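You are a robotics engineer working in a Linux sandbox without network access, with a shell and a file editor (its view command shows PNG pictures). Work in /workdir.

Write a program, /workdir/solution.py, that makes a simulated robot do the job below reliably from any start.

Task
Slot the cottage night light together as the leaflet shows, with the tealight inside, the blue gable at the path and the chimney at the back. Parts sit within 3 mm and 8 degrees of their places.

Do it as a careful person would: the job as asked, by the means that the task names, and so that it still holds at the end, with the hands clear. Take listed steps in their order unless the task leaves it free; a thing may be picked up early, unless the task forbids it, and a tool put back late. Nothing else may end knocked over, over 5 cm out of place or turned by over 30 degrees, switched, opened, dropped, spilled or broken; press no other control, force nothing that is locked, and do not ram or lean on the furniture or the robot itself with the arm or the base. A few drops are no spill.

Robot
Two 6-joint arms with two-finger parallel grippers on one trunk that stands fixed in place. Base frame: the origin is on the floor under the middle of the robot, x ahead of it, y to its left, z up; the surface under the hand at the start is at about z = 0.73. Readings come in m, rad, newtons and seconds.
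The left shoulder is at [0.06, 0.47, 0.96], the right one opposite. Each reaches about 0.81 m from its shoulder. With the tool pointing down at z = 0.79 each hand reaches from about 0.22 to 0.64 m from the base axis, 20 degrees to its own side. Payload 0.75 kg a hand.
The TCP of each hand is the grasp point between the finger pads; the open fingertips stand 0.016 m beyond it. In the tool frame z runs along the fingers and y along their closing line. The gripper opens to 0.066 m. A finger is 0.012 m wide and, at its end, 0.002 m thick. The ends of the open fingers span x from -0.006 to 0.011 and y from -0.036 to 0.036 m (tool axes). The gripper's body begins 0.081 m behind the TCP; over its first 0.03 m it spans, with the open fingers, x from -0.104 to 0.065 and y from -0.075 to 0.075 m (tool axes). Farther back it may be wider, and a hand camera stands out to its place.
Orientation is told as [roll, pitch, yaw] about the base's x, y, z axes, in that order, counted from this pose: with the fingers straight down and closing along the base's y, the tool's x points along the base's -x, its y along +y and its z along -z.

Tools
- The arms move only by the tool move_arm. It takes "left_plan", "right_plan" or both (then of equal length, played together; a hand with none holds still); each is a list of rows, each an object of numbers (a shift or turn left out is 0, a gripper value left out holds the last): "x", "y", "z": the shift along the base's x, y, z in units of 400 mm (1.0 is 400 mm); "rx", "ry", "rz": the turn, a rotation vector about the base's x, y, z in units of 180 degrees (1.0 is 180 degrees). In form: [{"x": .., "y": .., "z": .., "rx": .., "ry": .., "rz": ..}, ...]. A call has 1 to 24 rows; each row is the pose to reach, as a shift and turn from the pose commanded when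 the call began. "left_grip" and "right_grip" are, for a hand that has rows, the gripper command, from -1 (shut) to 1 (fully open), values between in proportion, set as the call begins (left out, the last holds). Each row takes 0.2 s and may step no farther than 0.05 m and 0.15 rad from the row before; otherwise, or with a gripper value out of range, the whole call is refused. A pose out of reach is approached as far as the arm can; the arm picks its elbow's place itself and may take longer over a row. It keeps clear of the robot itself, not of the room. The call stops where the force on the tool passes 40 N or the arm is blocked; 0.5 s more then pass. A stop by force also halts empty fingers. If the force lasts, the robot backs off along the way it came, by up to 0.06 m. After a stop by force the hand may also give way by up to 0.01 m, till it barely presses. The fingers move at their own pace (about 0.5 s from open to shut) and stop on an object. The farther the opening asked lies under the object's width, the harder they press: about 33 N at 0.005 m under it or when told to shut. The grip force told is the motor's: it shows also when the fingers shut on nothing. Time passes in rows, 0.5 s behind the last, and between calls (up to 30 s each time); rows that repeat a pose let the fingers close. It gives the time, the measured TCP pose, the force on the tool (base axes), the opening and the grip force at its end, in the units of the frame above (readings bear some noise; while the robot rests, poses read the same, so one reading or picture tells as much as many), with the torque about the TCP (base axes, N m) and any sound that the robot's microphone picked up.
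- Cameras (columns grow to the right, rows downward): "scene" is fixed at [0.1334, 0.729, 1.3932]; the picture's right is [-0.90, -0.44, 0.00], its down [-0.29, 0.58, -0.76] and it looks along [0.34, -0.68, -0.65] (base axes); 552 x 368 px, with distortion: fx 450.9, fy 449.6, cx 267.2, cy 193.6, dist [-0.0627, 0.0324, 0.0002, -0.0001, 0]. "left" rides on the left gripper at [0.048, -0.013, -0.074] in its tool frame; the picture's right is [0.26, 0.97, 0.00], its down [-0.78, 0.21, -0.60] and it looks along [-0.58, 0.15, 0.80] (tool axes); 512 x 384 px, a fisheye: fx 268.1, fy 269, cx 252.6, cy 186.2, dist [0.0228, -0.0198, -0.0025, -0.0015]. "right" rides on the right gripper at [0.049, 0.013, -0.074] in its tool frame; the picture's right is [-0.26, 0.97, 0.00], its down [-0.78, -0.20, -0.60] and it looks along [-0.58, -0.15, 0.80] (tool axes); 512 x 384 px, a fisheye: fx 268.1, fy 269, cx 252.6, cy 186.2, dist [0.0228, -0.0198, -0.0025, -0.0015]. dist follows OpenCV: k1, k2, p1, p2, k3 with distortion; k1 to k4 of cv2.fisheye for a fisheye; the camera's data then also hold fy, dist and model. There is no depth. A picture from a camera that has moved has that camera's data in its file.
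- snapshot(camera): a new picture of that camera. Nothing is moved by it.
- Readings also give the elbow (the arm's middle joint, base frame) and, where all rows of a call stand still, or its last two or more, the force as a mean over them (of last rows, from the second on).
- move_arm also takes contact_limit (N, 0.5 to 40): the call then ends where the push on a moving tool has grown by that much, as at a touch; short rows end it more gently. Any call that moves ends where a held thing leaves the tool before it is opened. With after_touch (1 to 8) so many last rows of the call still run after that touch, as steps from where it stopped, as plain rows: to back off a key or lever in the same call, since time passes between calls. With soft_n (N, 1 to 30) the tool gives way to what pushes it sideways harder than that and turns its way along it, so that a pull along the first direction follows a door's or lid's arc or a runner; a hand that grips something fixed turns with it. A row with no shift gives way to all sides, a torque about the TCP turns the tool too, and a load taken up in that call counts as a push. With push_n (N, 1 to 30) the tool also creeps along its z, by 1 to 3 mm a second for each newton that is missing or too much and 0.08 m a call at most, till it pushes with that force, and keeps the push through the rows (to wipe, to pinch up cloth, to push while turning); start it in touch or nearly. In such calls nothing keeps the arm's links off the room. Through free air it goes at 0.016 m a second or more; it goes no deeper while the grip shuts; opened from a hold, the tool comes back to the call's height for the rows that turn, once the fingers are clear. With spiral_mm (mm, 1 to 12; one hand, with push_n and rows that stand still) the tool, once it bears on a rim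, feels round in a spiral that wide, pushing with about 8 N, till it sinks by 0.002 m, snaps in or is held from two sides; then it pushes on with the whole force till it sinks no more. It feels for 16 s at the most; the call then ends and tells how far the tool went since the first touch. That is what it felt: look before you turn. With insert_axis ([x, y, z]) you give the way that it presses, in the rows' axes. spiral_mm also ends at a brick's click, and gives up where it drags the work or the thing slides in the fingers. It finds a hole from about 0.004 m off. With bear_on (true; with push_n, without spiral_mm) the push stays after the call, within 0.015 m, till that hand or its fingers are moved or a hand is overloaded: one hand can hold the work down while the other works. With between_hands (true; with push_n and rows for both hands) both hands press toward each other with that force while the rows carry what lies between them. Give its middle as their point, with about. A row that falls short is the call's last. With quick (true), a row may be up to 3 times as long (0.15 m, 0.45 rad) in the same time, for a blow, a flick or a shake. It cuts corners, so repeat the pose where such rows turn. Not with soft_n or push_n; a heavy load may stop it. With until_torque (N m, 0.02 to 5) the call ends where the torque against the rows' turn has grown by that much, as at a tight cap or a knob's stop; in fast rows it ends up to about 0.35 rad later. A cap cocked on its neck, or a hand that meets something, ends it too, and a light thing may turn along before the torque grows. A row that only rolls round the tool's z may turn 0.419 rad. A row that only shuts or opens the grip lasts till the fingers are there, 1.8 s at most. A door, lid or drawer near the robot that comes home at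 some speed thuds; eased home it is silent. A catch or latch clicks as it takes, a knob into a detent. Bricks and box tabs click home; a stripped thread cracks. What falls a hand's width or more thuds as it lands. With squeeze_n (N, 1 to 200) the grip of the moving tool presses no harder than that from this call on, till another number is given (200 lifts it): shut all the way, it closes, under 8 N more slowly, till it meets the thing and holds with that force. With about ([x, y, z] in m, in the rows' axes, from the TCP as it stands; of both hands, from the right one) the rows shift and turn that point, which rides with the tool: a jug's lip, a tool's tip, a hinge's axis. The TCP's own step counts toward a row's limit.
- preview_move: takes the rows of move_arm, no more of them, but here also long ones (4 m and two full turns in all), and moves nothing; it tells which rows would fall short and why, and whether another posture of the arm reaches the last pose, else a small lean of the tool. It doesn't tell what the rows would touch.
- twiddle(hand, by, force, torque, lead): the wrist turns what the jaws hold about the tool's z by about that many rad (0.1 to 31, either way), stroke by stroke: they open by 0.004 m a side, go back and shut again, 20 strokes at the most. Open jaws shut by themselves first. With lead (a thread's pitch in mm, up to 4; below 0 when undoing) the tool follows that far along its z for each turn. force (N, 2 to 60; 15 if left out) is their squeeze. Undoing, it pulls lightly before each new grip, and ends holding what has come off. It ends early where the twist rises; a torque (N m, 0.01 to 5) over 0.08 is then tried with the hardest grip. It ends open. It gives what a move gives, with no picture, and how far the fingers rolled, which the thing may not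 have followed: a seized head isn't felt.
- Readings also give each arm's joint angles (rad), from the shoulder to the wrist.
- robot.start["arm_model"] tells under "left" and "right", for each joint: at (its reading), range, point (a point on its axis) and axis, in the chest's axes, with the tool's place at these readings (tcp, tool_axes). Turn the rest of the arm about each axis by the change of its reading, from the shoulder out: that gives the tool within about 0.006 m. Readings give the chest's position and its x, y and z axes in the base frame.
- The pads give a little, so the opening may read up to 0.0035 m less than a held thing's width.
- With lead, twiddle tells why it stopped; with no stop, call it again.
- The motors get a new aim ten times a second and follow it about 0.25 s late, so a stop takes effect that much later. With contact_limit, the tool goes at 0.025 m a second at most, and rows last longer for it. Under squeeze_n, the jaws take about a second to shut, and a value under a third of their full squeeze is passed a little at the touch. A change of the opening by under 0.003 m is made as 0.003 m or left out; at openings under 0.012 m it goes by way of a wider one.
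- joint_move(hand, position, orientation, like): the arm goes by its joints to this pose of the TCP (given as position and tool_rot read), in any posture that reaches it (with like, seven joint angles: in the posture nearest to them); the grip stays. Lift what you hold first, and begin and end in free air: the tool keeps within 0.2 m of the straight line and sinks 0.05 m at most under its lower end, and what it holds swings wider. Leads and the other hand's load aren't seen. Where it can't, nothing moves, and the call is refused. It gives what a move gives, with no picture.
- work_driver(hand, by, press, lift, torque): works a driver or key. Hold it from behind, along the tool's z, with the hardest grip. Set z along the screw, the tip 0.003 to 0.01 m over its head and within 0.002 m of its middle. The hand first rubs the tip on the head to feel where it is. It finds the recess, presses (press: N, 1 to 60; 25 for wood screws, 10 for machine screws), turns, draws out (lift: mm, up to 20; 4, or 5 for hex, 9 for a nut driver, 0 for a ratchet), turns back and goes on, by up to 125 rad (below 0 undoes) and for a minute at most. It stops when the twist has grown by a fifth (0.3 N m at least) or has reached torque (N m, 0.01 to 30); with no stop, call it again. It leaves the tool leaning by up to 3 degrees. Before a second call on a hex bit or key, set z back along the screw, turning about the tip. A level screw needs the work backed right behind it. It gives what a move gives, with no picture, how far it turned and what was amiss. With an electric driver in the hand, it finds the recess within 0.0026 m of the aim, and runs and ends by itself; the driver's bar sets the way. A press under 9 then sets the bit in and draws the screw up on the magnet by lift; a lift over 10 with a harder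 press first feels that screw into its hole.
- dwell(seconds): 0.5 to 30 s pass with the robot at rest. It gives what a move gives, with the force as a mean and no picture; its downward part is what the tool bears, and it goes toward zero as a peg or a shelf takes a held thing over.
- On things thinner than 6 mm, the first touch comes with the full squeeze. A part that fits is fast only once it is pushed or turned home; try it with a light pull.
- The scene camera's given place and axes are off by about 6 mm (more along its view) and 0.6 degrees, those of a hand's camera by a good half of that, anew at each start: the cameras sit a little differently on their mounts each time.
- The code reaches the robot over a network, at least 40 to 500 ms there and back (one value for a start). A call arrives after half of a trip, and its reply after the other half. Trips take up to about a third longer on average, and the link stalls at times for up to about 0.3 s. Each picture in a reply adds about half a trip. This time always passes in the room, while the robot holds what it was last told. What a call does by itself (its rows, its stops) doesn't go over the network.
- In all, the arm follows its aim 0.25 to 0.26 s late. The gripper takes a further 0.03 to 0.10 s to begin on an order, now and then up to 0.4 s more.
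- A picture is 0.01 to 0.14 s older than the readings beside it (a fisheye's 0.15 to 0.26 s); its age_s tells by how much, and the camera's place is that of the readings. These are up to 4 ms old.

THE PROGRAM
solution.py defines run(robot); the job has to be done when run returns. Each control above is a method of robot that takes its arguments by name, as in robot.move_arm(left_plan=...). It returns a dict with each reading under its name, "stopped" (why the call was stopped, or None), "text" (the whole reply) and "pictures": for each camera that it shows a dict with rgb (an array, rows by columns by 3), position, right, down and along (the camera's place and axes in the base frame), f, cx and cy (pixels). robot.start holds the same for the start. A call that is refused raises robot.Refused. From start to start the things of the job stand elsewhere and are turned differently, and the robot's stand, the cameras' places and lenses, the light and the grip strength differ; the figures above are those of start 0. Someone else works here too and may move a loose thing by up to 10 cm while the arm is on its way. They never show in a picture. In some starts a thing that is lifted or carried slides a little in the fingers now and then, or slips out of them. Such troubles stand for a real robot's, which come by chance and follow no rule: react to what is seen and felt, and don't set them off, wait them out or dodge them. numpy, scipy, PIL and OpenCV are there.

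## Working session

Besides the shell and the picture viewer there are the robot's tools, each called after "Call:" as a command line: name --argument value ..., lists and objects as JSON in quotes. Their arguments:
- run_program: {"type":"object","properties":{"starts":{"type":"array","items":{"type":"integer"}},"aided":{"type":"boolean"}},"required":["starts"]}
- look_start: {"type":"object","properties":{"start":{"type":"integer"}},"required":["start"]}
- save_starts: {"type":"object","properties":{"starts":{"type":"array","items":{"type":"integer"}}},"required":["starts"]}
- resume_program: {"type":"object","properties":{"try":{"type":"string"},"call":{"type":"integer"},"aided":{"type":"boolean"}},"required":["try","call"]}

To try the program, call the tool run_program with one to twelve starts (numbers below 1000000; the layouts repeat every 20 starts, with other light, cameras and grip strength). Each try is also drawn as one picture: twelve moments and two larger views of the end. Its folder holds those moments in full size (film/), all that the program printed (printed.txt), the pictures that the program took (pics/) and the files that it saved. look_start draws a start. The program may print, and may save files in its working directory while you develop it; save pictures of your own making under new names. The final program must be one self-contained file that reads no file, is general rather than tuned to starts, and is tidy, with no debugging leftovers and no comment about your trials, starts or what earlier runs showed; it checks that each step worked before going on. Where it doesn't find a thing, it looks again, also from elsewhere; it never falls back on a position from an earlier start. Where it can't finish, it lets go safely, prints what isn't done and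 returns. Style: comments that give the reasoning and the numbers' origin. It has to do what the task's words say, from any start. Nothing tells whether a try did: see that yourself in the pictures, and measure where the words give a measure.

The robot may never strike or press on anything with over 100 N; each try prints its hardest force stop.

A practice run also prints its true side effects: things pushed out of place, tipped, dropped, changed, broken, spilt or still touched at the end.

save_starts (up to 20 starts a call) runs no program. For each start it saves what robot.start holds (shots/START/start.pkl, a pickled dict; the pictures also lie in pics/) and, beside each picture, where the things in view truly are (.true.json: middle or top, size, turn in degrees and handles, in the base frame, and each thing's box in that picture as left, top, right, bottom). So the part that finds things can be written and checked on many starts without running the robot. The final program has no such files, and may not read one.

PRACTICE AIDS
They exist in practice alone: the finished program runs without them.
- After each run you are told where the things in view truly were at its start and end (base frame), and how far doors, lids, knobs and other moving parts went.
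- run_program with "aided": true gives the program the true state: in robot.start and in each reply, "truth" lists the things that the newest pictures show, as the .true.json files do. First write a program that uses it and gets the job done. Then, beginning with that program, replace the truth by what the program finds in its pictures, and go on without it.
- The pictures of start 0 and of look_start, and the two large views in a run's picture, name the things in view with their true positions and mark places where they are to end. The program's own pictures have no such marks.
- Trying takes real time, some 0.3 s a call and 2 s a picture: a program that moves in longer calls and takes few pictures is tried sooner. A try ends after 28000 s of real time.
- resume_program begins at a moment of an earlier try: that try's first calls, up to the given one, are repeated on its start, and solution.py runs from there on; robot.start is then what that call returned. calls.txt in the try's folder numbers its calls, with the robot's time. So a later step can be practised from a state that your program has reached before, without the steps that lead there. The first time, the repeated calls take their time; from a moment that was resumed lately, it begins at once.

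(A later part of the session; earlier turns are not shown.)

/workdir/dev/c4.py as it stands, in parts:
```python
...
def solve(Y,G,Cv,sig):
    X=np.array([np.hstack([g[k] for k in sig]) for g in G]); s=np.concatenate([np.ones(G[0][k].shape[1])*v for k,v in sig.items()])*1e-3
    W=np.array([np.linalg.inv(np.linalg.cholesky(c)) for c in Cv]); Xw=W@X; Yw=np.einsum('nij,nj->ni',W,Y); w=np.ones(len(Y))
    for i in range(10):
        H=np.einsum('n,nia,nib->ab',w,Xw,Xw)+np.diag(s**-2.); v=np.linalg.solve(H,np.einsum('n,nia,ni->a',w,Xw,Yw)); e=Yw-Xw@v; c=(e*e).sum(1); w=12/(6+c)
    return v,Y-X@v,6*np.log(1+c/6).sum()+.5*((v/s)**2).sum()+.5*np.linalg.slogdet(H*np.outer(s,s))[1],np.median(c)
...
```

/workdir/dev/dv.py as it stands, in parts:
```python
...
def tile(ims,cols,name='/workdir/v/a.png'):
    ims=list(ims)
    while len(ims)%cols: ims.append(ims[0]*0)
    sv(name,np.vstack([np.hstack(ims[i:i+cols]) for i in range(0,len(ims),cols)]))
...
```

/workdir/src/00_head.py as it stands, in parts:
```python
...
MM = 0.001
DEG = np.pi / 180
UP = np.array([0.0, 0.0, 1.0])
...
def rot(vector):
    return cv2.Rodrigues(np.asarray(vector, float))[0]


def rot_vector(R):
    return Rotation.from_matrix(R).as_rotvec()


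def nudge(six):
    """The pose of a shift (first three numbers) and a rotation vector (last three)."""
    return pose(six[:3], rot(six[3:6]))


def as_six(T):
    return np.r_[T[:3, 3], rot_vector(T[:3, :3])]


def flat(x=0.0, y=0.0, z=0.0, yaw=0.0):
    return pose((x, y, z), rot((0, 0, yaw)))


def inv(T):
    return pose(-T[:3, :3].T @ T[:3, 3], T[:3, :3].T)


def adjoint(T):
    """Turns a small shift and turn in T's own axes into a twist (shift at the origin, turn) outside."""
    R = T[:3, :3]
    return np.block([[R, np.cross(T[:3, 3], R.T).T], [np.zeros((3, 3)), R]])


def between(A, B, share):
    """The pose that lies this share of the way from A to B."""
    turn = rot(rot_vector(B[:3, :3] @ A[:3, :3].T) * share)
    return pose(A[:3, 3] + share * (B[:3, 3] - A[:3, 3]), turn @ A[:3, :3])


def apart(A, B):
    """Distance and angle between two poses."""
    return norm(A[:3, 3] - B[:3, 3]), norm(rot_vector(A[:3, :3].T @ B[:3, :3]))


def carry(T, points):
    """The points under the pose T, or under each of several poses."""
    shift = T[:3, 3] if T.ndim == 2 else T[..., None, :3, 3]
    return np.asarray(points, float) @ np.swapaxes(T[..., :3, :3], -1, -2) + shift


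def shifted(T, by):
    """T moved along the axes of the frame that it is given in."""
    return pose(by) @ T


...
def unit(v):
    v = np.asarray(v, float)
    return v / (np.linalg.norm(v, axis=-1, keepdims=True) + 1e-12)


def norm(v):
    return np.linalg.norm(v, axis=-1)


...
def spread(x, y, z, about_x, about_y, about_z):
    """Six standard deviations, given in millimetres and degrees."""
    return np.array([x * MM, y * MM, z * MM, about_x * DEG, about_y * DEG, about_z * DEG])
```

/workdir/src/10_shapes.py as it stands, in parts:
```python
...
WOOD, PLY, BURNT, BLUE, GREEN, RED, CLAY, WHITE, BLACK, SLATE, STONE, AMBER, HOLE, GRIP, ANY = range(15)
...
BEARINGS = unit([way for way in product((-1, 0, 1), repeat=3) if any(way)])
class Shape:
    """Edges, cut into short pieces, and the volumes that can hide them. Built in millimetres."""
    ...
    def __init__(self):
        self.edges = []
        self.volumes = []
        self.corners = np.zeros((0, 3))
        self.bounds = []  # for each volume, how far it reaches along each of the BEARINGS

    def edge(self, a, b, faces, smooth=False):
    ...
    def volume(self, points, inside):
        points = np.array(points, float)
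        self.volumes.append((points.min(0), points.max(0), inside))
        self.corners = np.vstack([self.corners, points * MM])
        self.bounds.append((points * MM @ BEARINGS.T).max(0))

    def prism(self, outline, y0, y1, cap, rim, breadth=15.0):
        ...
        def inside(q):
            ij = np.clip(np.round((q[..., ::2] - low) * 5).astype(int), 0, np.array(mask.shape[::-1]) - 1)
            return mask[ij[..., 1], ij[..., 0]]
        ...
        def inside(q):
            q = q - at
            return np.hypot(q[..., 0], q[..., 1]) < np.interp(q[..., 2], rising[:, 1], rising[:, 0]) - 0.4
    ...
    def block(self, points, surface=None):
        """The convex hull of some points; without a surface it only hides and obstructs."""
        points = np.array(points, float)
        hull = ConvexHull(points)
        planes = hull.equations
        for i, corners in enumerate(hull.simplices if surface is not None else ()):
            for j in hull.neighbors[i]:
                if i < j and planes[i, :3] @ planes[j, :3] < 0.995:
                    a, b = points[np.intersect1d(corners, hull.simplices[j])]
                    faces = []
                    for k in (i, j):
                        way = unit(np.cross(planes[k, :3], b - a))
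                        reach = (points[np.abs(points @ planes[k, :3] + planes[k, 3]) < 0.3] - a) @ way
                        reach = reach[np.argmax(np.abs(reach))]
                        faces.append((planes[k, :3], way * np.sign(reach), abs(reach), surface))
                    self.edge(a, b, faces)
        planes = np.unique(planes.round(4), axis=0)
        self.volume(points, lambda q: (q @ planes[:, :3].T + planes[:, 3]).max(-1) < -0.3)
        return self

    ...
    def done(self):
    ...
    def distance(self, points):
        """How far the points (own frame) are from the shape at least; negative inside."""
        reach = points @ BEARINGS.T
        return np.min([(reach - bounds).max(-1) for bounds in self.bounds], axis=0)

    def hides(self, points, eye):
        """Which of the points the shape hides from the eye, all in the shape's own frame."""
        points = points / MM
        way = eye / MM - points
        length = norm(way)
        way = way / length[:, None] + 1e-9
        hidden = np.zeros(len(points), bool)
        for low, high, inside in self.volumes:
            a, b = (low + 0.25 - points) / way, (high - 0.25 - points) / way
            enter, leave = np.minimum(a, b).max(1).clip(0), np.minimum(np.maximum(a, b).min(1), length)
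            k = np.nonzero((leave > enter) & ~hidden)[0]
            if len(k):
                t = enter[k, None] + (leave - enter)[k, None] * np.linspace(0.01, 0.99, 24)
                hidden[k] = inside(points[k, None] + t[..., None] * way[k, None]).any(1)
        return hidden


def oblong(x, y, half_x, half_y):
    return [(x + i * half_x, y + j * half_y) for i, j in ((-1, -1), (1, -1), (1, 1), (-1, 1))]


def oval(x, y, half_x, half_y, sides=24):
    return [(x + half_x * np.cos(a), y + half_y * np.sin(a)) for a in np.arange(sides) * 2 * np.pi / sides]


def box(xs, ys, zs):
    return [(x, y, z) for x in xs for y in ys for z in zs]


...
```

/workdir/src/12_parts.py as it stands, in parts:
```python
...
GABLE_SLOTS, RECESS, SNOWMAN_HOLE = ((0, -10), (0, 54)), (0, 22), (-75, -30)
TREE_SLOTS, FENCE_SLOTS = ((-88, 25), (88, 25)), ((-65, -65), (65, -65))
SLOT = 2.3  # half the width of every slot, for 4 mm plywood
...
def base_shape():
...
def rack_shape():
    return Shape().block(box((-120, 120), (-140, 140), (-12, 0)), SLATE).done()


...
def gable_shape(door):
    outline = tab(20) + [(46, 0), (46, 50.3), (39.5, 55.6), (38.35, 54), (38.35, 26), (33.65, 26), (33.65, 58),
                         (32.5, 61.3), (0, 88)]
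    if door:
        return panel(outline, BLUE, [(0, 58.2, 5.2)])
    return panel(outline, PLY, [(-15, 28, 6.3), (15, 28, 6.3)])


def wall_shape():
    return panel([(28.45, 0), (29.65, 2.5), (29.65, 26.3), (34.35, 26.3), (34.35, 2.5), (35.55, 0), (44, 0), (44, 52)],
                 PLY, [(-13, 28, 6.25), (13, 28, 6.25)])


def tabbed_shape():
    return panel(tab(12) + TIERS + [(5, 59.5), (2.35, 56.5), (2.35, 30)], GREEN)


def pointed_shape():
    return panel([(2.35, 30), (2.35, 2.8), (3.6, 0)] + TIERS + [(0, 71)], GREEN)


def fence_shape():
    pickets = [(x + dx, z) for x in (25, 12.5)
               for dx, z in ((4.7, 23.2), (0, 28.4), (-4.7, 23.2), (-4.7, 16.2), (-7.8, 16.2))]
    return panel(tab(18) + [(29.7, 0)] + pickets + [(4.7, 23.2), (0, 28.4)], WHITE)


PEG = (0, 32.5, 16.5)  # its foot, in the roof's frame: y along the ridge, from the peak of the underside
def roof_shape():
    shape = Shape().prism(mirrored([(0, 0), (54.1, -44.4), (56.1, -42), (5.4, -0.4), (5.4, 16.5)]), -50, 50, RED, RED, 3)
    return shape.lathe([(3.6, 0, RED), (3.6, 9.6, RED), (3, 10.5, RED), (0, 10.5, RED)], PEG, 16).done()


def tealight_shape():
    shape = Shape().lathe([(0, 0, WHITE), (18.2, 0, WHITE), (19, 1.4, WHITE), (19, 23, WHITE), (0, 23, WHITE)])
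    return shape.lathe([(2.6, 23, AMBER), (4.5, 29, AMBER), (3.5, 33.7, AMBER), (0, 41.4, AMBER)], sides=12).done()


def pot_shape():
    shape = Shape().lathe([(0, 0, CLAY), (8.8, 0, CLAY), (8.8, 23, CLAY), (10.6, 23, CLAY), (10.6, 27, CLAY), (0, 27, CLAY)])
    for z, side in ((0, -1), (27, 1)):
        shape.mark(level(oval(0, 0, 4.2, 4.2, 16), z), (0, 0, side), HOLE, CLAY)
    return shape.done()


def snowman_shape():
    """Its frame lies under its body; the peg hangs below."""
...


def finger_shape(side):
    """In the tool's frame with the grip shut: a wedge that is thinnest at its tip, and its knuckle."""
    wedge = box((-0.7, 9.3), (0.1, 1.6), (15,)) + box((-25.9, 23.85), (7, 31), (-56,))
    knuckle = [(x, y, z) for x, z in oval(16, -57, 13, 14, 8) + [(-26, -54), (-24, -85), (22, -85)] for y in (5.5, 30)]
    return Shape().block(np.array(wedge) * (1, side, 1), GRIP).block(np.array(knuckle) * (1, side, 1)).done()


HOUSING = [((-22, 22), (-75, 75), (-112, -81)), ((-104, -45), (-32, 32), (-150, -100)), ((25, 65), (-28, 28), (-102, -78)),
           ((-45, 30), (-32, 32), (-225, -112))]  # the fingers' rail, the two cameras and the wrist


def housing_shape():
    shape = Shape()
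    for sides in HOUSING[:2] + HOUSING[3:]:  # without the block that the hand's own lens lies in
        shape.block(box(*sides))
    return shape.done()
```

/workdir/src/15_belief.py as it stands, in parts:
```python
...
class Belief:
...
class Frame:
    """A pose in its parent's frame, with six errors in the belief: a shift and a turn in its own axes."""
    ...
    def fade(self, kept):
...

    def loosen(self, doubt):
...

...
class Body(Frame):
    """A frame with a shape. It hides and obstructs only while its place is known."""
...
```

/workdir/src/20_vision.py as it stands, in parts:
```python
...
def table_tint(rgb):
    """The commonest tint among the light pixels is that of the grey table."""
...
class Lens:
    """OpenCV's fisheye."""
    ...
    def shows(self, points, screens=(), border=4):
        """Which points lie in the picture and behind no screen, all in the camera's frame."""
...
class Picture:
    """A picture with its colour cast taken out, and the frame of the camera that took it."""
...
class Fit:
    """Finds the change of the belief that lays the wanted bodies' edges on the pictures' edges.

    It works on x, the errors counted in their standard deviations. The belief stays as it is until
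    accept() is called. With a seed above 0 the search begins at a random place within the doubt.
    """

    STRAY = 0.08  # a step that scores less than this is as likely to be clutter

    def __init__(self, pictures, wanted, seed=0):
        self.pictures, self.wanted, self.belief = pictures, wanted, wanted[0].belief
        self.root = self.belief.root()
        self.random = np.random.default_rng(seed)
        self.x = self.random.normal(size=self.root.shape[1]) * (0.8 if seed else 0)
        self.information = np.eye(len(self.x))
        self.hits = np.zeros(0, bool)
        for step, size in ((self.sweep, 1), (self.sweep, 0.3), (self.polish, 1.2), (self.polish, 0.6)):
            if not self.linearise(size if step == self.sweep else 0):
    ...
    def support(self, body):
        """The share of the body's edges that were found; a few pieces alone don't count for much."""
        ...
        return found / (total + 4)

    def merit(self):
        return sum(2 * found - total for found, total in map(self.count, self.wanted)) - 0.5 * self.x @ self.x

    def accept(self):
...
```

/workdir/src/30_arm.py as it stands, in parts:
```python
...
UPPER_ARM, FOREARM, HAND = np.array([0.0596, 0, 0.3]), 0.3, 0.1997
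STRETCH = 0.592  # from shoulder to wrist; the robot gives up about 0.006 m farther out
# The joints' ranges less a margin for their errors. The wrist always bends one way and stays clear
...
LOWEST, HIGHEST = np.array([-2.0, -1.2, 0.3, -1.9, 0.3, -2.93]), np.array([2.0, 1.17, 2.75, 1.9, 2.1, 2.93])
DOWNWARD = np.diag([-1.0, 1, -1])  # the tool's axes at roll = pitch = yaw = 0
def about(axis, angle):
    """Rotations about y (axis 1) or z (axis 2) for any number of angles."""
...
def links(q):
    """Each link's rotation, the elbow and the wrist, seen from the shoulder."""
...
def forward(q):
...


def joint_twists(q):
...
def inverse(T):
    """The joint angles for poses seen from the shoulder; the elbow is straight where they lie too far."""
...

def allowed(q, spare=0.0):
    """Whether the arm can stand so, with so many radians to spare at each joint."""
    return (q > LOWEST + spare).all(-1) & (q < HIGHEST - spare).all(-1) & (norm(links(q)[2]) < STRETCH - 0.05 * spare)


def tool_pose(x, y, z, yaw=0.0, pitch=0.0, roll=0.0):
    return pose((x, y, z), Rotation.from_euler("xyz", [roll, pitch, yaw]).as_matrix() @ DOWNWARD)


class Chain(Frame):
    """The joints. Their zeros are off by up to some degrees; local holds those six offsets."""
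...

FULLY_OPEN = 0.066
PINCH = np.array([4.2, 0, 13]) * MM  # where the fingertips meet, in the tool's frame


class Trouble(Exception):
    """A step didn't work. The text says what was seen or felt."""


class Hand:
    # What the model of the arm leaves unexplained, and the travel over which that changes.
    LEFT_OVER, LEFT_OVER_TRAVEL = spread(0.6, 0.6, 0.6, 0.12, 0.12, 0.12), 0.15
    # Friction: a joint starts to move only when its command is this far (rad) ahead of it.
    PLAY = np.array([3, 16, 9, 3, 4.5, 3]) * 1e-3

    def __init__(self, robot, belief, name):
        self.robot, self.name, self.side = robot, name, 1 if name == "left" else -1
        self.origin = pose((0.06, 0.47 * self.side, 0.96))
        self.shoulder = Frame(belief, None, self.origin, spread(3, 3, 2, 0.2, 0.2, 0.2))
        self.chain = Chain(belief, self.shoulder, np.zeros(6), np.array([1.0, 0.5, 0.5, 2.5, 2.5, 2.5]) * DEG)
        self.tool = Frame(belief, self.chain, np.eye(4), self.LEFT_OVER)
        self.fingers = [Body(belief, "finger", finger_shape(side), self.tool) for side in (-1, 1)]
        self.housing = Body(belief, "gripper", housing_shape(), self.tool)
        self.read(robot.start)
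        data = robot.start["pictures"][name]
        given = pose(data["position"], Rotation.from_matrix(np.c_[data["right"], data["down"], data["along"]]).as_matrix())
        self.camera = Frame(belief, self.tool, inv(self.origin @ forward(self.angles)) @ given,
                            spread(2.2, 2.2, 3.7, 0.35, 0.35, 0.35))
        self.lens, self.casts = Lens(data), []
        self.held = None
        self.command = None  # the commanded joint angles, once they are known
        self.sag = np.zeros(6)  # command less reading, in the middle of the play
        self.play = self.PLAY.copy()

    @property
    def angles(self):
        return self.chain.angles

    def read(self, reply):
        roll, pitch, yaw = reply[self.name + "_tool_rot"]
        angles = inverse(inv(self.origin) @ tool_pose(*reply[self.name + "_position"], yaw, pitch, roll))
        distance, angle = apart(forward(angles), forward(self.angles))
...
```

View /workdir/v/a.png

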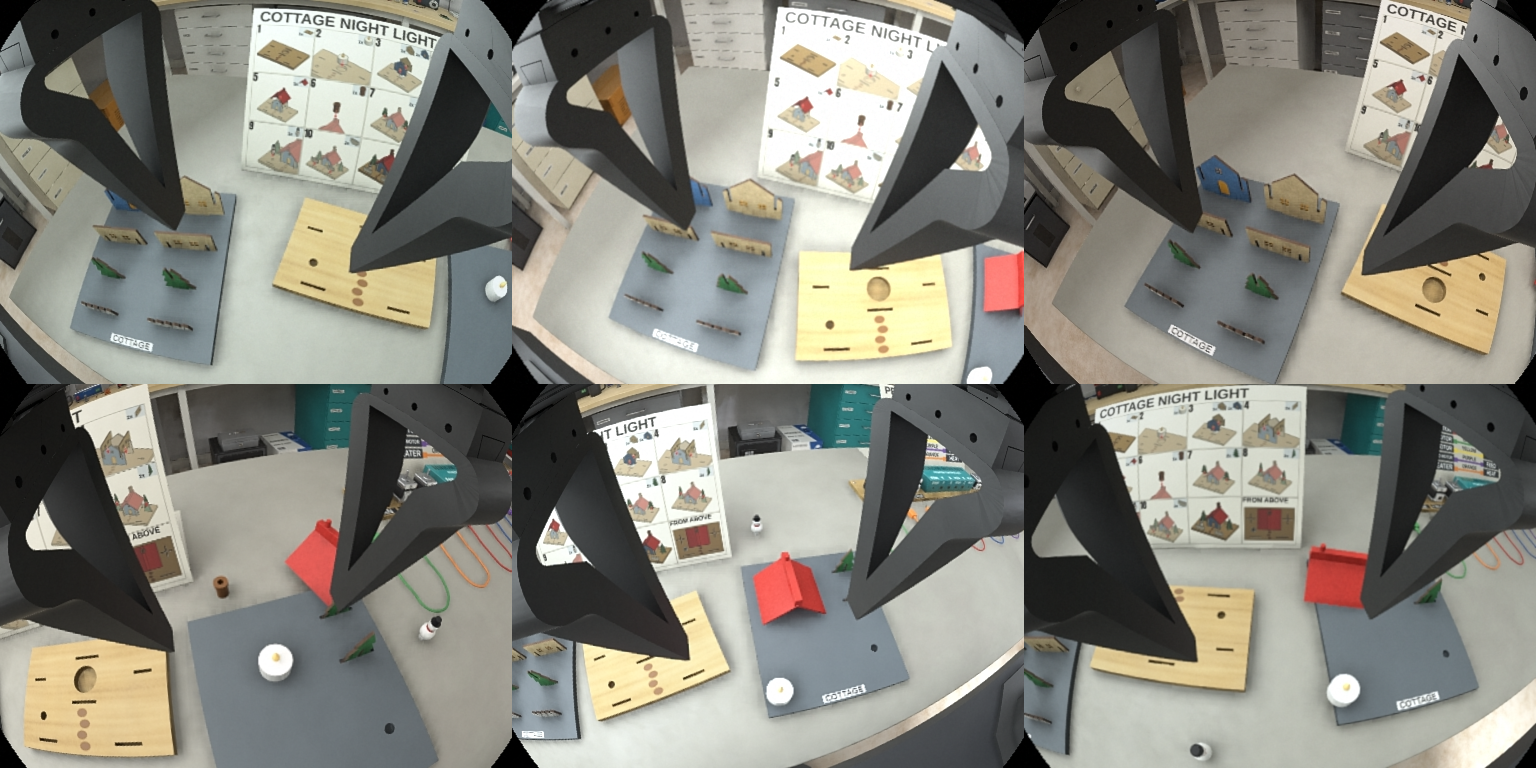

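```bash
cd /workdir && python - <<'E'
import re
p='src/10_shapes.py'; s=open(p).read()
s=s.replace('''        self.bounds = []  # for each volume, how far it reaches along each of the BEARINGS
''','''        self.bounds = []  # for each volume some directions, and how far it reaches along each
        self.probes = np.zeros((0, 3))  # points on the volumes' hulls, at most 7 mm apart along any edge
''')
s=s.replace('''        self.bounds.append((points * MM @ BEARINGS.T).max(0))
''','''        hull = ConvexHull(points)
        ways = np.vstack([BEARINGS, unit(np.unique(hull.equations[:, :3].round(3), axis=0))])
        self.bounds.append((ways, (points * MM @ ways.T).max(0)))
        probes = np.vstack([points[hull.vertices]] + [np.linspace(a, b, int(norm(a - b) / 3) + 2) for face in points[hull.simplices]
                                                      for a, b in zip(face, np.roll(face, 1, 0))])
        self.probes = np.vstack([self.probes, probes[np.unique(np.floor(probes / 4), axis=0, return_index=True)[1]] * MM])
''')
s=s.replace('''        reach = points @ BEARINGS.T
        return np.min([(reach - bounds).max(-1) for bounds in self.bounds], axis=0)
''','''        return np.min([(points @ ways.T - reach).max(-1) for ways, reach in self.bounds], axis=0)
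''')
s=s.replace('''        for low, high, inside in self.volumes:
            a, b''','''        for low, high, inside in self.volumes:
            if (eye / MM > low).all() and (eye / MM < high).all() and inside(eye / MM):
                continue  # the camera's own case
            a, b''')
s=s.replace('''def oblong(''','''NEAR = 0.05  # wider gaps aren't told apart


def clearance(these, those):
    """The least gap between two groups of solids, each solid a shape and its pose."""
    least = NEAR
    for b, B in those:
        outside = inv(B)
        for a, A in these:
            T = outside @ A
            if b.distance(carry(T, a.middle)) - a.radius < least:
                for one, other, T in ((a, b, T), (b, a, inv(T))):
                    points = carry(T, one.probes)
                    points = points[norm(points - other.middle) < other.radius + least]
                    least = other.distance(points).min(initial=least)
    return least


def oblong(''')
open(p,'w').write(s)

p='src/12_parts.py'; s=open(p).read()
i=s.index('def finger_shape')
s=s[:i]+'''def finger_shape(side):
    """In the tool's frame with the grip shut: a wedge that is thinnest at its tip, and its knuckle."""
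    wedge = box((-0.7, 9.3), (0.1, 1.6), (15,)) + box((-25.9, 23.85), (7, 31), (-56,))
    knuckle = [(x, y, z) for x, z in oval(16, -57, 13, 14, 8) + [(-26, -54), (-24, -85), (22, -85)] for y in (5.5, 30)]
    return Shape().block(np.array(wedge) * (1, side, 1), GRIP).block(np.array(knuckle) * (1, side, 1)).done()


def solid(*boxes):
    shape = Shape()
    for sides in boxes:
        shape.block(box(*sides))
    return shape.done()


def housing_shape():
    """The fingers' rail, the cameras on both sides of it, and the wrist, in the tool's frame."""
    return solid(((-22, 22), (-75, 75), (-112, -81)), ((-104, -45), (-32, 32), (-150, -100)),
                 ((25, 65), (-28, 28), (-102, -66)), ((-45, 30), (-32, 32), (-225, -112)))
'''
open(p,'w').write(s)

p='src/30_arm.py'; s=open(p).read()
i=s.index('FULLY_OPEN')
s=s[:i]+'''FULLY_OPEN = 0.066
STIFFNESS = 800  # N/m: how hard the hand presses down for the way that its command lies beyond it


class Trouble(Exception):
    """A step didn't work. The text says what was seen or felt."""


class Hand:
    # What the model of the arm leaves unexplained, and the travel over which that changes.
    LEFT_OVER, LEFT_OVER_TRAVEL = spread(0.6, 0.6, 0.6, 0.12, 0.12, 0.12), 0.15
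    # Friction: a joint starts to move only when its command is this far (rad) ahead of it.
    PLAY = np.array([2.7, 14, 7.3, 2.4, 3.4, 2.3]) * 1e-3

    def __init__(self, robot, belief, name):
        self.robot, self.name, self.side = robot, name, 1 if name == "left" else -1
        self.origin = pose((0.06, 0.47 * self.side, 0.96))
        self.shoulder = Frame(belief, None, self.origin, spread(3, 3, 2, 0.2, 0.2, 0.2))
        self.chain = Chain(belief, self.shoulder, np.zeros(6), np.array([1.0, 0.5, 0.5, 2.5, 2.5, 2.5]) * DEG)
        self.tool = Frame(belief, self.chain, np.eye(4), self.LEFT_OVER)
        self.fingers = [Body(belief, "finger", finger_shape(side), self.tool) for side in (-1, 1)]
        self.housing = Body(belief, "gripper", housing_shape(), self.tool)
        self.limbs = [Body(belief, "arm", solid(((-30, 60 if upper else 30), (-45, 45), (-30, 330))), self.shoulder)
                      for upper in (True, False)]
        self.read(robot.start)
        data = robot.start["pictures"][name]
        given = pose(data["position"], Rotation.from_matrix(np.c_[data["right"], data["down"], data["along"]]).as_matrix())
        self.camera = Frame(belief, self.tool, inv(self.origin @ forward(self.angles)) @ given,
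                            spread(2.2, 2.2, 3.7, 0.35, 0.35, 0.35))
        self.lens, self.casts = Lens(data), []
        self.held = None
        self.partner = None
        self.command = None  # the commanded joint angles, while they are known
        self.bias = np.zeros(6)  # what the sag in middle() leaves over

    @property
    def angles(self):
        return self.chain.angles

    def read(self, reply):
        roll, pitch, yaw = reply[self.name + "_tool_rot"]
        angles = inverse(inv(self.origin) @ tool_pose(*reply[self.name + "_position"], yaw, pitch, roll))
        distance, angle = apart(forward(angles), forward(self.angles))
        self.chain.angles = angles
        kept = np.exp(-((distance + 0.1 * angle) / self.LEFT_OVER_TRAVEL) ** 1.5 - 0.005)
        self.tool.local = nudge(as_six(self.tool.local) * kept)
        self.tool.fade(kept)
        self.tool.loosen(self.LEFT_OVER * np.sqrt(1 - kept ** 2))
        self.opening = max(reply[self.name + "_opening"], 0.0)
        for body, local in zip(self.fingers + self.limbs, self.finger_poses(self.opening) + self.limb_poses(angles)):
            body.local = local

    def call(self, tool, **arguments):
        reply = getattr(self.robot, tool)(**arguments)
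        self.read(reply)
        self.partner.read(reply)  # an arm at rest creeps by some millimetres
        return reply

    @staticmethod
    def finger_poses(opening):
        return [pose((0, side * opening / 2, 0)) for side in (-1, 1)]

    def limb_poses(self, angles):
        turns, elbow, _ = links(angles + self.chain.local)
        return [pose(turn=turns[1]), pose(elbow, turns[2])]

    def pose(self, angles=None):
        """Where the tool truly is, or would be at these readings."""
        return self.shoulder.pose() @ forward((self.angles if angles is None else angles) + self.chain.local) @ self.tool.local

    def angles_for(self, T):
        return inverse(inv(self.shoulder.pose()) @ T @ inv(self.tool.local)) - self.chain.local

    def solids(self, angles=None, opening=None):
        """The two fingers, the housing and the two links as shapes with their poses."""
        angles = self.angles if angles is None else angles
        T = self.pose(angles)
        poses = [T @ local for local in self.finger_poses(self.opening if opening is None else opening)] + [T]
        poses += [self.shoulder.pose() @ local for local in self.limb_poses(angles)]
        return [(body.shape, T) for body, T in zip(self.fingers + [self.housing] + self.limbs, poses)]

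    def load(self, angles=None):
        return [(self.held.shape, self.pose(angles) @ self.held.local)] if self.held else []

    def develop(self, rgb):
        if len(self.casts) < 7:
            self.casts.append(table_tint(rgb))
        return Picture(rgb, np.median(self.casts, axis=0), self.lens, self.camera)

    def snapshot(self):
        return self.develop(self.robot.snapshot(camera=self.name)["pictures"][self.name]["rgb"])

    def middle(self, angles):
        """The command that holds the joints here without leaning on their friction; the arm sags under its weight."""
        _, elbow, wrist = links(angles)
        elbow, wrist = (about(2, -angles[0]) @ np.c_[elbow, wrist])[0]
        return angles + self.bias - np.array([0, 0.036 * wrist, 0.027 * (wrist - elbow), 0, 0, 0])

    def lead(self):
        return (self.command - self.middle(self.angles)).clip(-self.PLAY, self.PLAY)

    def learn(self, before):
        """After a free move: a joint that moved is at the end of its play, any other within it."""
        moved = self.angles - before
        expected = np.where(np.abs(moved) > 0.002, np.sign(moved) * self.PLAY, self.lead())
        self.bias += 0.2 * (self.command - self.middle(self.angles) - expected).clip(-0.006, 0.006)

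    def take_over(self):
        """Rows count from the commanded pose, which isn't told; a joint move to where the hand is sets it."""
        self.command = self.middle(self.angles)
        T = self.origin @ forward(self.command)
        self.call("joint_move", hand=self.name, position=T[:3, 3].tolist(),
                  orientation=Rotation.from_matrix(T[:3, :3] @ DOWNWARD).as_euler("xyz").tolist())

    def send(self, commands, **options):
        """Plays commanded joint angles, a row each, putting in rows where a step would be too long."""
        poses = [forward(self.command)]
        for T in forward(np.array(commands)):
            start = poses[-1]
            distance, angle = apart(start, T)
            count = int(max(distance / 0.048, angle / 0.145)) + 1
            poses += [between(start, T, (i + 1) / count) for i in range(count)]
        for first in range(0, len(poses) - 1, 24):
            start = poses[first]
            rows = [np.r_[(T[:3, 3] - start[:3, 3]) / 0.4, rot_vector(T[:3, :3] @ start[:3, :3].T) / np.pi]
                    for T in poses[first + 1:first + 25]]
            plan = [dict(zip(("x", "y", "z", "rx", "ry", "rz"), row.tolist())) for row in rows]
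            reply = self.call("move_arm", **{self.name + "_plan": plan}, **options)
            if reply["stopped"]:
                self.take_over()
                raise Trouble(f"the {self.name} arm was stopped: {reply['stopped']}")
        self.command = np.array(commands[-1])

    def follow(self, path, rest=1, **options):
        """Moves through joint angles with each command ahead of its joint by the play, so that friction doesn't hold it back."""
        last, lead, commands = self.angles, self.lead(), []
        for angles in path:
            moving = np.abs(angles - last) > 0.001  # less is within the noise of the readings
            lead = np.where(moving, np.sign(angles - last) * self.PLAY, lead)
            last = np.where(moving, angles, last)
            commands.append(self.middle(angles) + lead)
        self.send(commands + commands[-1:] * rest, **options)

    def line(self, T, step=0.015):
        """Joint angles along the straight way to a pose."""
        start = self.pose()
        distance, angle = apart(start, T)
        count = int(max(distance / step, angle / 0.08)) + 1
        path = self.angles_for(np.array([between(start, T, (i + 1) / count) for i in range(count)]))
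        if not allowed(path, -0.04).all():
            raise Trouble(f"the {self.name} arm can't reach there")
        return path

    def slopes(self, point):
        """How a point that rides with the tool shifts, and how the tool turns, with each joint."""
        return adjoint(pose(-point) @ self.shoulder.pose()) @ joint_twists(self.angles + self.chain.local)

    def settle(self, T, tip, within=0.4):
        """Brings the tip (a point in the tool's frame) to its place at T within so many millimetres.

        Only short calls are free of scatter, and turning the shoulder or the elbow back takes a long
        one. So the hand comes down in small steps, and the wrist makes up for small misses.
        """
        tolerance = spread(within, within, 2 * within, within, within, 0.6 * within)
        for _ in range(16):
            now = self.pose()
            miss = np.r_[carry(T, tip) - carry(now, tip), rot_vector(T[:3, :3] @ now[:3, :3].T)]
            if (np.abs(miss) < tolerance).all():
                break
            miss[2] = max(miss[2], -0.003) if miss[2] > -0.009 else miss[2] + 0.006
            slopes, lead = self.slopes(carry(now, tip)) / tolerance[:, None], self.lead()
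            used = np.ones(6, bool)
            while True:
                step = np.zeros(6)
                step[used] = np.linalg.lstsq(slopes[:, used], miss / tolerance, rcond=None)[0]
                slack = np.sign(step) * self.PLAY - lead
                worth = np.where(used, np.abs(step) / (0.0005 + 0.1 * np.abs(slack)), np.inf)
                if worth.min() >= 1 or used.sum() <= 2:
                    break
                used[np.argmin(worth)] = False
            before = self.angles
            self.send([self.command + 0.7 * step + 0.8 * slack * used])
            self.learn(before)

    def lower(self, by, force, step=0.002):
        """Goes straight down until it has gone so far or presses so hard; tells how far it went."""
        top = self.pose()[2, 3]
        down = np.linalg.solve(self.slopes(self.pose()[:3, 3]), [0, 0, -1, 0, 0, 0])
        slack = np.where(np.abs(down) > 0.3, np.sign(down) * self.PLAY - self.lead(), 0)
        asked = gone = 0.0
        while gone < by - 0.0005 and (asked - gone) * STIFFNESS < force:
            more = np.clip(by - gone, 0.0015, step)
            down = np.linalg.solve(self.slopes(self.pose()[:3, 3]), [0, 0, -more, 0, 0, 0])
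            self.send([self.command + down + slack])
            asked, gone, slack = asked + more, top - self.pose()[2, 3], 0
        return gone

    def grip(self, opening, **options):
        self.send([self.command] * 4, **{self.name + "_grip": float(np.clip(2 * opening / FULLY_OPEN - 1, -1, 1))}, **options)
'''
s=s.replace("STRETCH - 0.05 * spare","STRETCH - 0.1 * spare").replace("STRETCH = 0.592  # from shoulder to wrist; the robot gives up about 0.006 m farther out","STRETCH = 0.590  # from shoulder to wrist; the robot gives up about 0.008 m farther out")
open(p,'w').write(s)
E
python - <<'E'
import json,glob
t=json.load(open(glob.glob('/workdir/shots/2/pics/*right*.true.json')[0])); print(json.dumps(t)[:900])
E
```

```text
{"time_s": 0.0, "things": [{"name": "cottage base", "centre": [0.464, -0.017, 0.738], "size": [0.24, 0.16, 0.016], "yaw": -68.0, "tilt": 0, "foot_top_z": [0.73, 0.746], "box": [271, 40, 432, 200]}, {"name": "door gable", "centre": [0.564, 0.386, 0.783], "size": [0.092, 0.004, 0.097], "yaw": -85.0, "tilt": 2, "foot_top_z": [0.734, 0.832]}, {"name": "side wall panel", "centre": [0.498, 0.38, 0.76], "size": [0.088, 0.004, 0.052], "yaw": -85.0, "tilt": 0, "foot_top_z": [0.734, 0.786]}, {"name": "tabbed tree half", "centre": [0.434, 0.375, 0.769], "size": [0.048, 0.004, 0.069], "yaw": -85.0, "tilt": 2, "foot_top_z": [0.734, 0.804], "box": [512, 96, 524, 108]}, {"name": "picket fence", "centre": [0.373, 0.37, 0.753], "size": [0.059, 0.004, 0.038], "yaw": -85.0, "tilt": 0, "foot_top_z": [0.734, 0.771], "box": [511, 63, 538, 89]}, {"name": "window gable", "centre": [0.574, 0.266, 0.783], "size":
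```

```bash
cd /workdir && python - <<'E'
p='src/30_arm.py'; s=open(p).read()
old=s[s.index('def allowed'):s.index('def tool_pose')]
s=s.replace(old,'''def allowed(q, spare=0.0):
    """Whether the arm can stand so, with so many radians to spare at each joint."""
    turns, _, wrist = links(q)
    # The corners of the camera on the hand's back, which must keep off the forearm when the wrist bends far.
    corners = np.swapaxes(turns[2], -1, -2) @ turns[5] @ np.array([[-0.104, -0.104], [-0.03, 0.03], [0.05, 0.05]])
    clear = ((np.hypot(corners[..., 0, :], corners[..., 1, :]) > 0.05 + 0.1 * spare) | (corners[..., 2, :] > 0)).all(-1)
    return clear & (q > LOWEST + spare).all(-1) & (q < HIGHEST - spare).all(-1) & (norm(wrist) < STRETCH - 0.1 * spare)


''')
s=s.replace('''Body(belief, "arm", solid(((-30, 60 if upper else 30), (-45, 45), (-30, 330))), self.shoulder)
                      for upper in (True, False)]''','''Body(belief, "arm", solid(sides), self.shoulder)
                      for sides in (((-30, 85), (-45, 45), (120, 330)), ((-32, 32), (-40, 40), (-30, 320)))]''')
open(p,'w').write(s)
E
cat > src/35_kit.py <<'E'


# ---------------------------------------------------------------------------------------------
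# The things of the job: how they look, how they may lie, how they are held and where they go
# ---------------------------------------------------------------------------------------------

PINCH = np.array([2.5, 0, 13]) * MM  # where the fingertips meet, in the tool's frame
X, Y = np.eye(3)[:2]
HALF_TURN = flat(yaw=np.pi)


def at(x, y, z=0.0, degrees=0.0):
    return flat(x * MM, y * MM, z * MM, degrees * DEG)


def grasps_at(point, closing, leans):
    """Tool poses that pinch a point (mm) from above, leaning by so many degrees, either way round."""
    poses = []
    for lean, side in product(leans, (-1, 1)):
        way = rot(closing * lean * DEG) @ -UP
        turn = np.c_[np.cross(side * closing, way), side * closing, way]
        # A leaning fingertip dips with its corner, so the pinch goes up by as much.
        poses.append(pose(np.array(point) * MM + 0.005 * abs(np.sin(lean * DEG)) * UP - turn @ PINCH, turn))
    return poses


class Thing(Body):
    """paints: its colours. downs: the own directions that point down as it rests, the usual one first.
    twins: the poses in which it looks the same. grasps: tool poses in its frame, with the fingers
    width (mm) apart. seat: its place on the base. entry: how far above that (mm) it meets its mates."""

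    def __init__(self, belief, name, shape, paints, downs=(-UP,), twins=(np.eye(4), HALF_TURN), grasps=(), width=4,
                 seat=None, entry=0.0, mates=()):
        super().__init__(belief, name, shape)
        self.paints, self.downs, self.twins = paints, unit(downs), np.array(twins)
        self.grasps, self.width, self.seat, self.entry, self.mates = np.array(grasps), width * MM, seat, entry * MM, mates
        self.round = len(twins) > 2
        self.seated = False


def make_kit(belief):
    """The base, the two racks, and the parts in the leaflet's order."""
    leans = range(-40, 41, 8)
    spins = [flat(yaw=angle) for angle in np.arange(24) * 15 * DEG]

    def flat_part(name, shape, paint, grasps, seat, entry=9.5, mates=()):
        return Thing(belief, name, shape, [paint], (Y, -Y), grasps=grasps, seat=seat, entry=entry, mates=mates)

    def round_part(name, shape, paints, downs, height, width, seat, entry, mates=()):
        grasps = [spin @ T for spin in spins for T in grasps_at((0, 0, height), Y, range(0, 131, 10))]
        return Thing(belief, name, shape, paints, downs, spins, grasps, width, seat, entry, mates)

    base = Thing(belief, "base", base_shape(), [WOOD], grasps=grasps_at((0, RECESS[1], -3), Y, range(-44, 45, 4)),
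                 width=GABLE_SLOTS[1][1] - GABLE_SLOTS[0][1] - 2 * SLOT)
    racks = [Thing(belief, name, rack_shape(), [SLATE]) for name in ("left rack", "right rack")]
    tealight = round_part("tealight", tealight_shape(), [WHITE, AMBER], (-UP, X, (1, 0, 1)), 10, 38, at(*RECESS, -4), 4)
    gables = [flat_part(name, gable_shape(paint == BLUE), paint, grasps_at((0, 0, 62), Y, leans), at(*slot))
              for name, paint, slot in zip(("blue gable", "window gable"), (BLUE, PLY), GABLE_SLOTS)]
    walls = [flat_part("side wall", wall_shape(), PLY, grasps_at((0, 0, 33), Y, leans), at(x, RECESS[1], 0, 90), 58, gables)
             for x in (-36, 36)]
    roof = Thing(belief, "roof", roof_shape(), [RED], (-UP, (1, 0, 0.87), (-1, 0, 0.87), Y, -Y), [np.eye(4)],
                 grasps_at((0, 0, 4), X, range(-56, 57, 8)), 10.8, at(*RECESS, 88), 12, gables + walls)
    pot = round_part("chimney pot", pot_shape(), [CLAY], (-UP, (1, 0, -0.08), UP), 19, 21.2,
                     roof.seat @ at(*PEG), 10.5, [roof])
    tabbed = [flat_part("tabbed tree half", tabbed_shape(), GREEN, grasps_at((0, 0, 24), Y, leans), at(*slot))
              for slot in TREE_SLOTS]
    # A pointed half is held beside its middle, where the prongs of the other half won't meet the fingers.
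    beside = [T for side in (-1, 1) for T in grasps_at((12 * side, 0, 21), side * Y, range(20, 51, 6))]
    pointed = [flat_part("pointed tree half", pointed_shape(), GREEN, beside, at(*slot, 0, 90), 59.5, [mate])
               for slot, mate in zip(TREE_SLOTS, tabbed)]
    snowman = round_part("snowman", snowman_shape(), [WHITE, BLACK, RED], (-UP, (1, 0, 0.08)), 6, 22.4, at(*SNOWMAN_HOLE), 10)
    fences = [flat_part("fence", fence_shape(), WHITE, grasps_at((0, 0, 10), Y, leans), at(*slot)) for slot in FENCE_SLOTS]
    # Where the panels stand in their racks at first: in slots 8 mm deep.
    slots = {part: (racks[0], at(x, y, -8 if y == 29 else 1.5)) for pair, y in ((gables, 96), (walls, 29), (tabbed, -34), (fences, -96))
             for part, x in zip(pair, (-60, 60))}
    slots.update({part: (racks[1], at(75, y, -8)) for part, y in zip(pointed, (30, 95))})
    return base, racks, [tealight, *gables, *walls, roof, pot, *tabbed, *pointed, snowman, *fences], slots
E
cat > src/40_room.py <<'E'


# ---------------------------------------------------------------------------------------------
# The room: what is in the way, how to get past it, and where to look from
# ---------------------------------------------------------------------------------------------

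TABLE = 0.73
TRUNK = solid(((-50, 180), (-600, 600), (760, 840)), ((-25, 145), (385, 555), (840, 930)), ((-25, 145), (-555, -385), (840, 930)))
# From their foot: the leaflet on its stand, which leans back by 30 degrees, and other work beside it.
LEAFLET = Shape().block(box((0, 300), (-250, 300), (0,)) + box((170, 300), (-250, 300), (300,))).done()
CLUTTER = solid(((0, 200), (-800, -300), (0, 110)))


class Room:
    def __init__(self, robot):
        self.belief = Belief()
        self.random = np.random.default_rng(0)
        self.table = Frame(self.belief, None, flat(z=TABLE), spread(0, 0, 3, 0.1, 0.1, 0))
        self.hands = self.left, self.right = [Hand(robot, self.belief, name) for name in ("left", "right")]
        self.left.partner, self.right.partner = self.right, self.left
        self.base, self.racks, self.parts, self.slots = make_kit(self.belief)
        self.things = [self.base] + self.racks + self.parts
        self.margin = 0.045  # until the cameras have shown the arms' errors, which reach some centimetres

    def solids(self, without=()):
        """The things that stand somewhere."""
        held = [hand.held for hand in self.hands]
        return [(thing.shape, thing.pose()) for thing in self.things if thing.known and thing not in held + list(without)]

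    def fixtures(self):
        """The trunk, and what stands at the back: no nearer than 0.57 m, and behind the things of the job."""
        corners = np.vstack([(0.55, 0, 0), (0.6, -0.4, 0)]
                            + [carry(thing.pose(), thing.shape.corners) for thing in self.things if thing.known])
        ahead, aside = corners[np.abs(corners[:, 1]) < 0.25, 0].max(), corners[corners[:, 1] < -0.25, 0].max()
        return [(TRUNK, np.eye(4)), (LEAFLET, flat(ahead + 0.03, 0, TABLE)), (CLUTTER, flat(aside + 0.04, 0, TABLE))]

    def obstacles(self, hand):
        return self.solids() + self.fixtures() + hand.partner.solids() + hand.partner.load()

    @staticmethod
    def gap(moving, obstacles):
        lowest = min(carry(T, shape.corners)[:, 2].min() for shape, T in moving)
        return min(lowest - TABLE, clearance(moving, obstacles))

    def route(self, hand, goal, obstacles):
        """Stops in joint space that lead to the goal past the obstacles, or None."""
        ends = [hand.angles, goal]

        def gap(angles):
            return self.gap(hand.solids(angles) + hand.load(angles), obstacles)
        tight = [(hand.pose(angles), gap(angles)) for angles in ends]

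        def free(a, b):
            path = joint_line(a, b, 0.015)
            if not allowed(path, -0.04).all():
                return False
            for angles in self.random.permutation(path):
                # Where an end of the way is tight, the gap has to widen with the distance from it.
                needed = min(there - 0.002 + 0.2 * apart(T, hand.pose(angles))[0] for T, there in tight)
                if gap(angles) < min(self.margin, needed):
                    return False
            return True

        def raised(angles, height):
            """Higher up, and drawn toward the shoulder as far as the arm's reach needs it."""
            T = hand.pose(angles)
            inward = unit((hand.origin - T)[:3, 3] * (1, 1, 0))
            tries = hand.angles_for(np.array([shifted(T, height * UP + pull * inward) for pull in np.arange(0, 0.1, 0.01)]))
            return tries[np.argmax(allowed(tries))]

        if free(*ends):
            return [goal]
        for height in (0.03, 0.06, 0.1, 0.15):
            top = max(T[2, 3] for T, _ in tight) + height
            for stops in ([raised(angles, height) for angles in ends],
                          [raised(angles, top - T[2, 3]) for angles, (T, _) in zip(ends, tight)]):
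                if free(*stops) and free(ends[0], stops[0]) and free(stops[1], goal):
                    return stops + [goal]
        # Otherwise two trees of random stops grow from the ends until they meet.
        trees = [[[angles]] for angles in ends]
        for turn in range(160):
            mine, other = trees[turn % 2], trees[1 - turn % 2]
            parent = mine[self.random.integers(len(mine))]
            stop = raised(parent[-1], self.random.uniform(0, 0.08)) + self.random.normal(size=6) * (0.1, 0.08, 0.1, 0.15, 0.15, 0.3)
            if free(parent[-1], stop):
                mine.append(parent + [stop])
                for branch in other[::-1][:3]:
                    if free(stop, branch[-1]):
                        first, second = (branch, mine[-1]) if turn % 2 else (mine[-1], branch)
                        return first[1:] + second[::-1]
        return None

    def travel(self, hand, goal, may_ask=True):
        """Takes the hand to these joint angles; the other arm makes way if it has to."""
        partner = hand.partner.solids() + hand.partner.load()
        blocked = may_ask and clearance(hand.solids(goal) + hand.load(goal), partner) < 0.012
        stops = None if blocked else self.route(hand, goal, self.obstacles(hand))
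        if stops is None:
            if not may_ask:
                raise Trouble(f"no free way for the {hand.name} arm")
            self.go_home(hand.partner, may_ask=False)
            return self.travel(hand, goal, may_ask=False)
        path = [hand.angles]
        for stop in stops:
            # The arm trails its command and would cut a corner, unless it waits there for a row.
            path += list(joint_line(path[-1], stop, 0.04)) + [stop]
        before = path[-3] if len(path) > 3 else hand.angles
        hand.follow(path[1:], rest=0)
        hand.learn(before)
        if apart(hand.pose(), hand.pose(goal))[0] > 0.02:
            hand.take_over()
            raise Trouble(f"the {hand.name} arm fell short of its goal")

    def go_home(self, hand, may_ask=True):
        self.travel(hand, hand.angles_for(tool_pose(0.33, 0.36 * hand.side, 0.98)), may_ask)

    def viewpoint(self, hand, points, distances, dislike, targets=(), others=None):
        """Joint angles from which the hand's camera sees most of the points.

        dislike rates lines of sight. The targets don't count as hiding the points. others are further
        solids to look past and to keep off; without them the other arm is taken to make way.
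        """
        count, random = 5000, self.random
        centre = (points.min(0) + points.max(0)) / 2
        sight = unit(random.normal(size=(count, 3)))
        sight[:, 2] = -np.abs(sight[:, 2])
        # The picture is free of the fingers from 6 to 27 degrees off the tool's axis.
        aim = unit(np.c_[random.uniform(-0.5, -0.1, count), random.uniform(-0.2, 0.2, count), np.ones(count)])
        poses = np.tile(np.eye(4), (count, 1, 1))
        poses[:, :3, :3] = axes_along(sight, random.normal(size=(count, 3))) @ np.swapaxes(axes_along(aim, X), 1, 2)
        distance = random.uniform(*distances, count)
        poses[:, :3, 3] = centre - sight * distance[:, None] - poses[:, :3, :3] @ hand.camera.local[:3, 3]
        angles = hand.angles_for(poses)
        cost = dislike(sight) + 2 * distance + 0.06 * norm(angles - hand.angles) + 0.1 * np.abs(angles[:, 3])
        cost[~allowed(angles, 0.06)] = np.inf
        obstacles, screens = self.solids() + self.fixtures(), self.solids(targets) + (others or [])
        best, least, tried = None, np.inf, 0
        for i in np.argsort(cost)[:150]:
            if cost[i] >= least or tried == 25:
                break
            own = hand.solids(angles[i]) + hand.load(angles[i])
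            if self.gap(own, obstacles) < self.margin + 0.005 or clearance(own, others or []) < 0.035:
                continue
            view = inv(poses[i] @ hand.camera.local)
            unseen = 1 - hand.lens.shows(carry(view, points), [(shape, view @ T) for shape, T in own + screens], 12).mean()
            tried += 1
            if cost[i] + 2 * unseen < least:
                best, least = angles[i], cost[i] + 2 * unseen
        return best

    def view(self, hand, points, distances, dislike, targets=()):
        """A picture of these points."""
        for farther in (1, 1.4, 2):
            angles = self.viewpoint(hand, points, np.multiply(distances, farther), dislike, targets)
            if angles is not None:
                break
        else:
            raise Trouble(f"no place for the {hand.name} camera to look from")
        if abs(hand.partner.pose()[1, 3] - points[:, 1].mean()) < 0.2:
            self.go_home(hand.partner)
        self.travel(hand, angles)
        return hand.snapshot()

    def see(self, pictures, wanted):
        """Corrects the belief by fresh pictures; tells which of the wanted bodies showed where they should."""
        while wanted:
            fit = Fit(pictures, wanted)
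            for seed in (1, 2, 3):
                if any(fit.misses(body) for body in wanted):
                    fit = max(fit, Fit(pictures, wanted, seed), key=Fit.merit)
            missed = [body for body in wanted if fit.misses(body)]
            if not missed:
                fit.accept()
                return [body for body in wanted if fit.support(body) >= Fit.ENOUGH]
            wanted = [body for body in wanted if body is not min(missed, key=fit.support)]
        return []


def joint_line(a, b, step):
    """Joint angles from a to b, so close that no corner of the hand goes farther than step at a time."""
    poses = forward(np.linspace(a, b, 9))
    corners = carry(poses, [(0, 0, 0.06), (0.1, 0, -0.1), (-0.1, 0, -0.1)])
    count = int(max(8 * norm(np.diff(corners, axis=0)).max() / step, np.abs(b - a).max() / (3.3 * step))) + 1
    return np.linspace(a, b, count + 1)[1:]


def axes_along(z, hint):
    y = unit(np.cross(z, hint))
    return np.stack([np.cross(y, z), y, z], -1)


def outline(bodies, count=60):
    """Some points on the bodies' edges, in the room."""
    return np.vstack([carry(body.pose(), body.shape.points[::len(body.shape.points) * len(bodies) // count + 1]) for body in bodies])


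def from_above(degrees, bearing=None, weight=1.0):
    """Rates lines of sight by how far they are from looking down so steeply, and along a bearing either way."""
    def dislike(sight):
        cost = np.abs(np.arcsin(-sight[:, 2]) - degrees * DEG)
        if bearing is not None:
            cost = cost + 0.7 * (1 - np.abs(unit(sight[:, :2]) @ unit(bearing[:2])))
        return weight * cost
    return dislike
E
python - <<'E'
p='/workdir/src/20_vision.py'; s=open(p).read()
s=s.replace('''as likely to be clutter
''','''as likely to be clutter
    ENOUGH = 0.5  # of a body's edges have to be found; clutter alone gives up to about 0.35
''')
s=s.replace('''    def merit(self):''','''    def misses(self, body):
        return self.count(body)[1] > 12 and self.support(body) < self.ENOUGH

    def merit(self):''')
open(p,'w').write(s)
E
```

```text
(no output)
```

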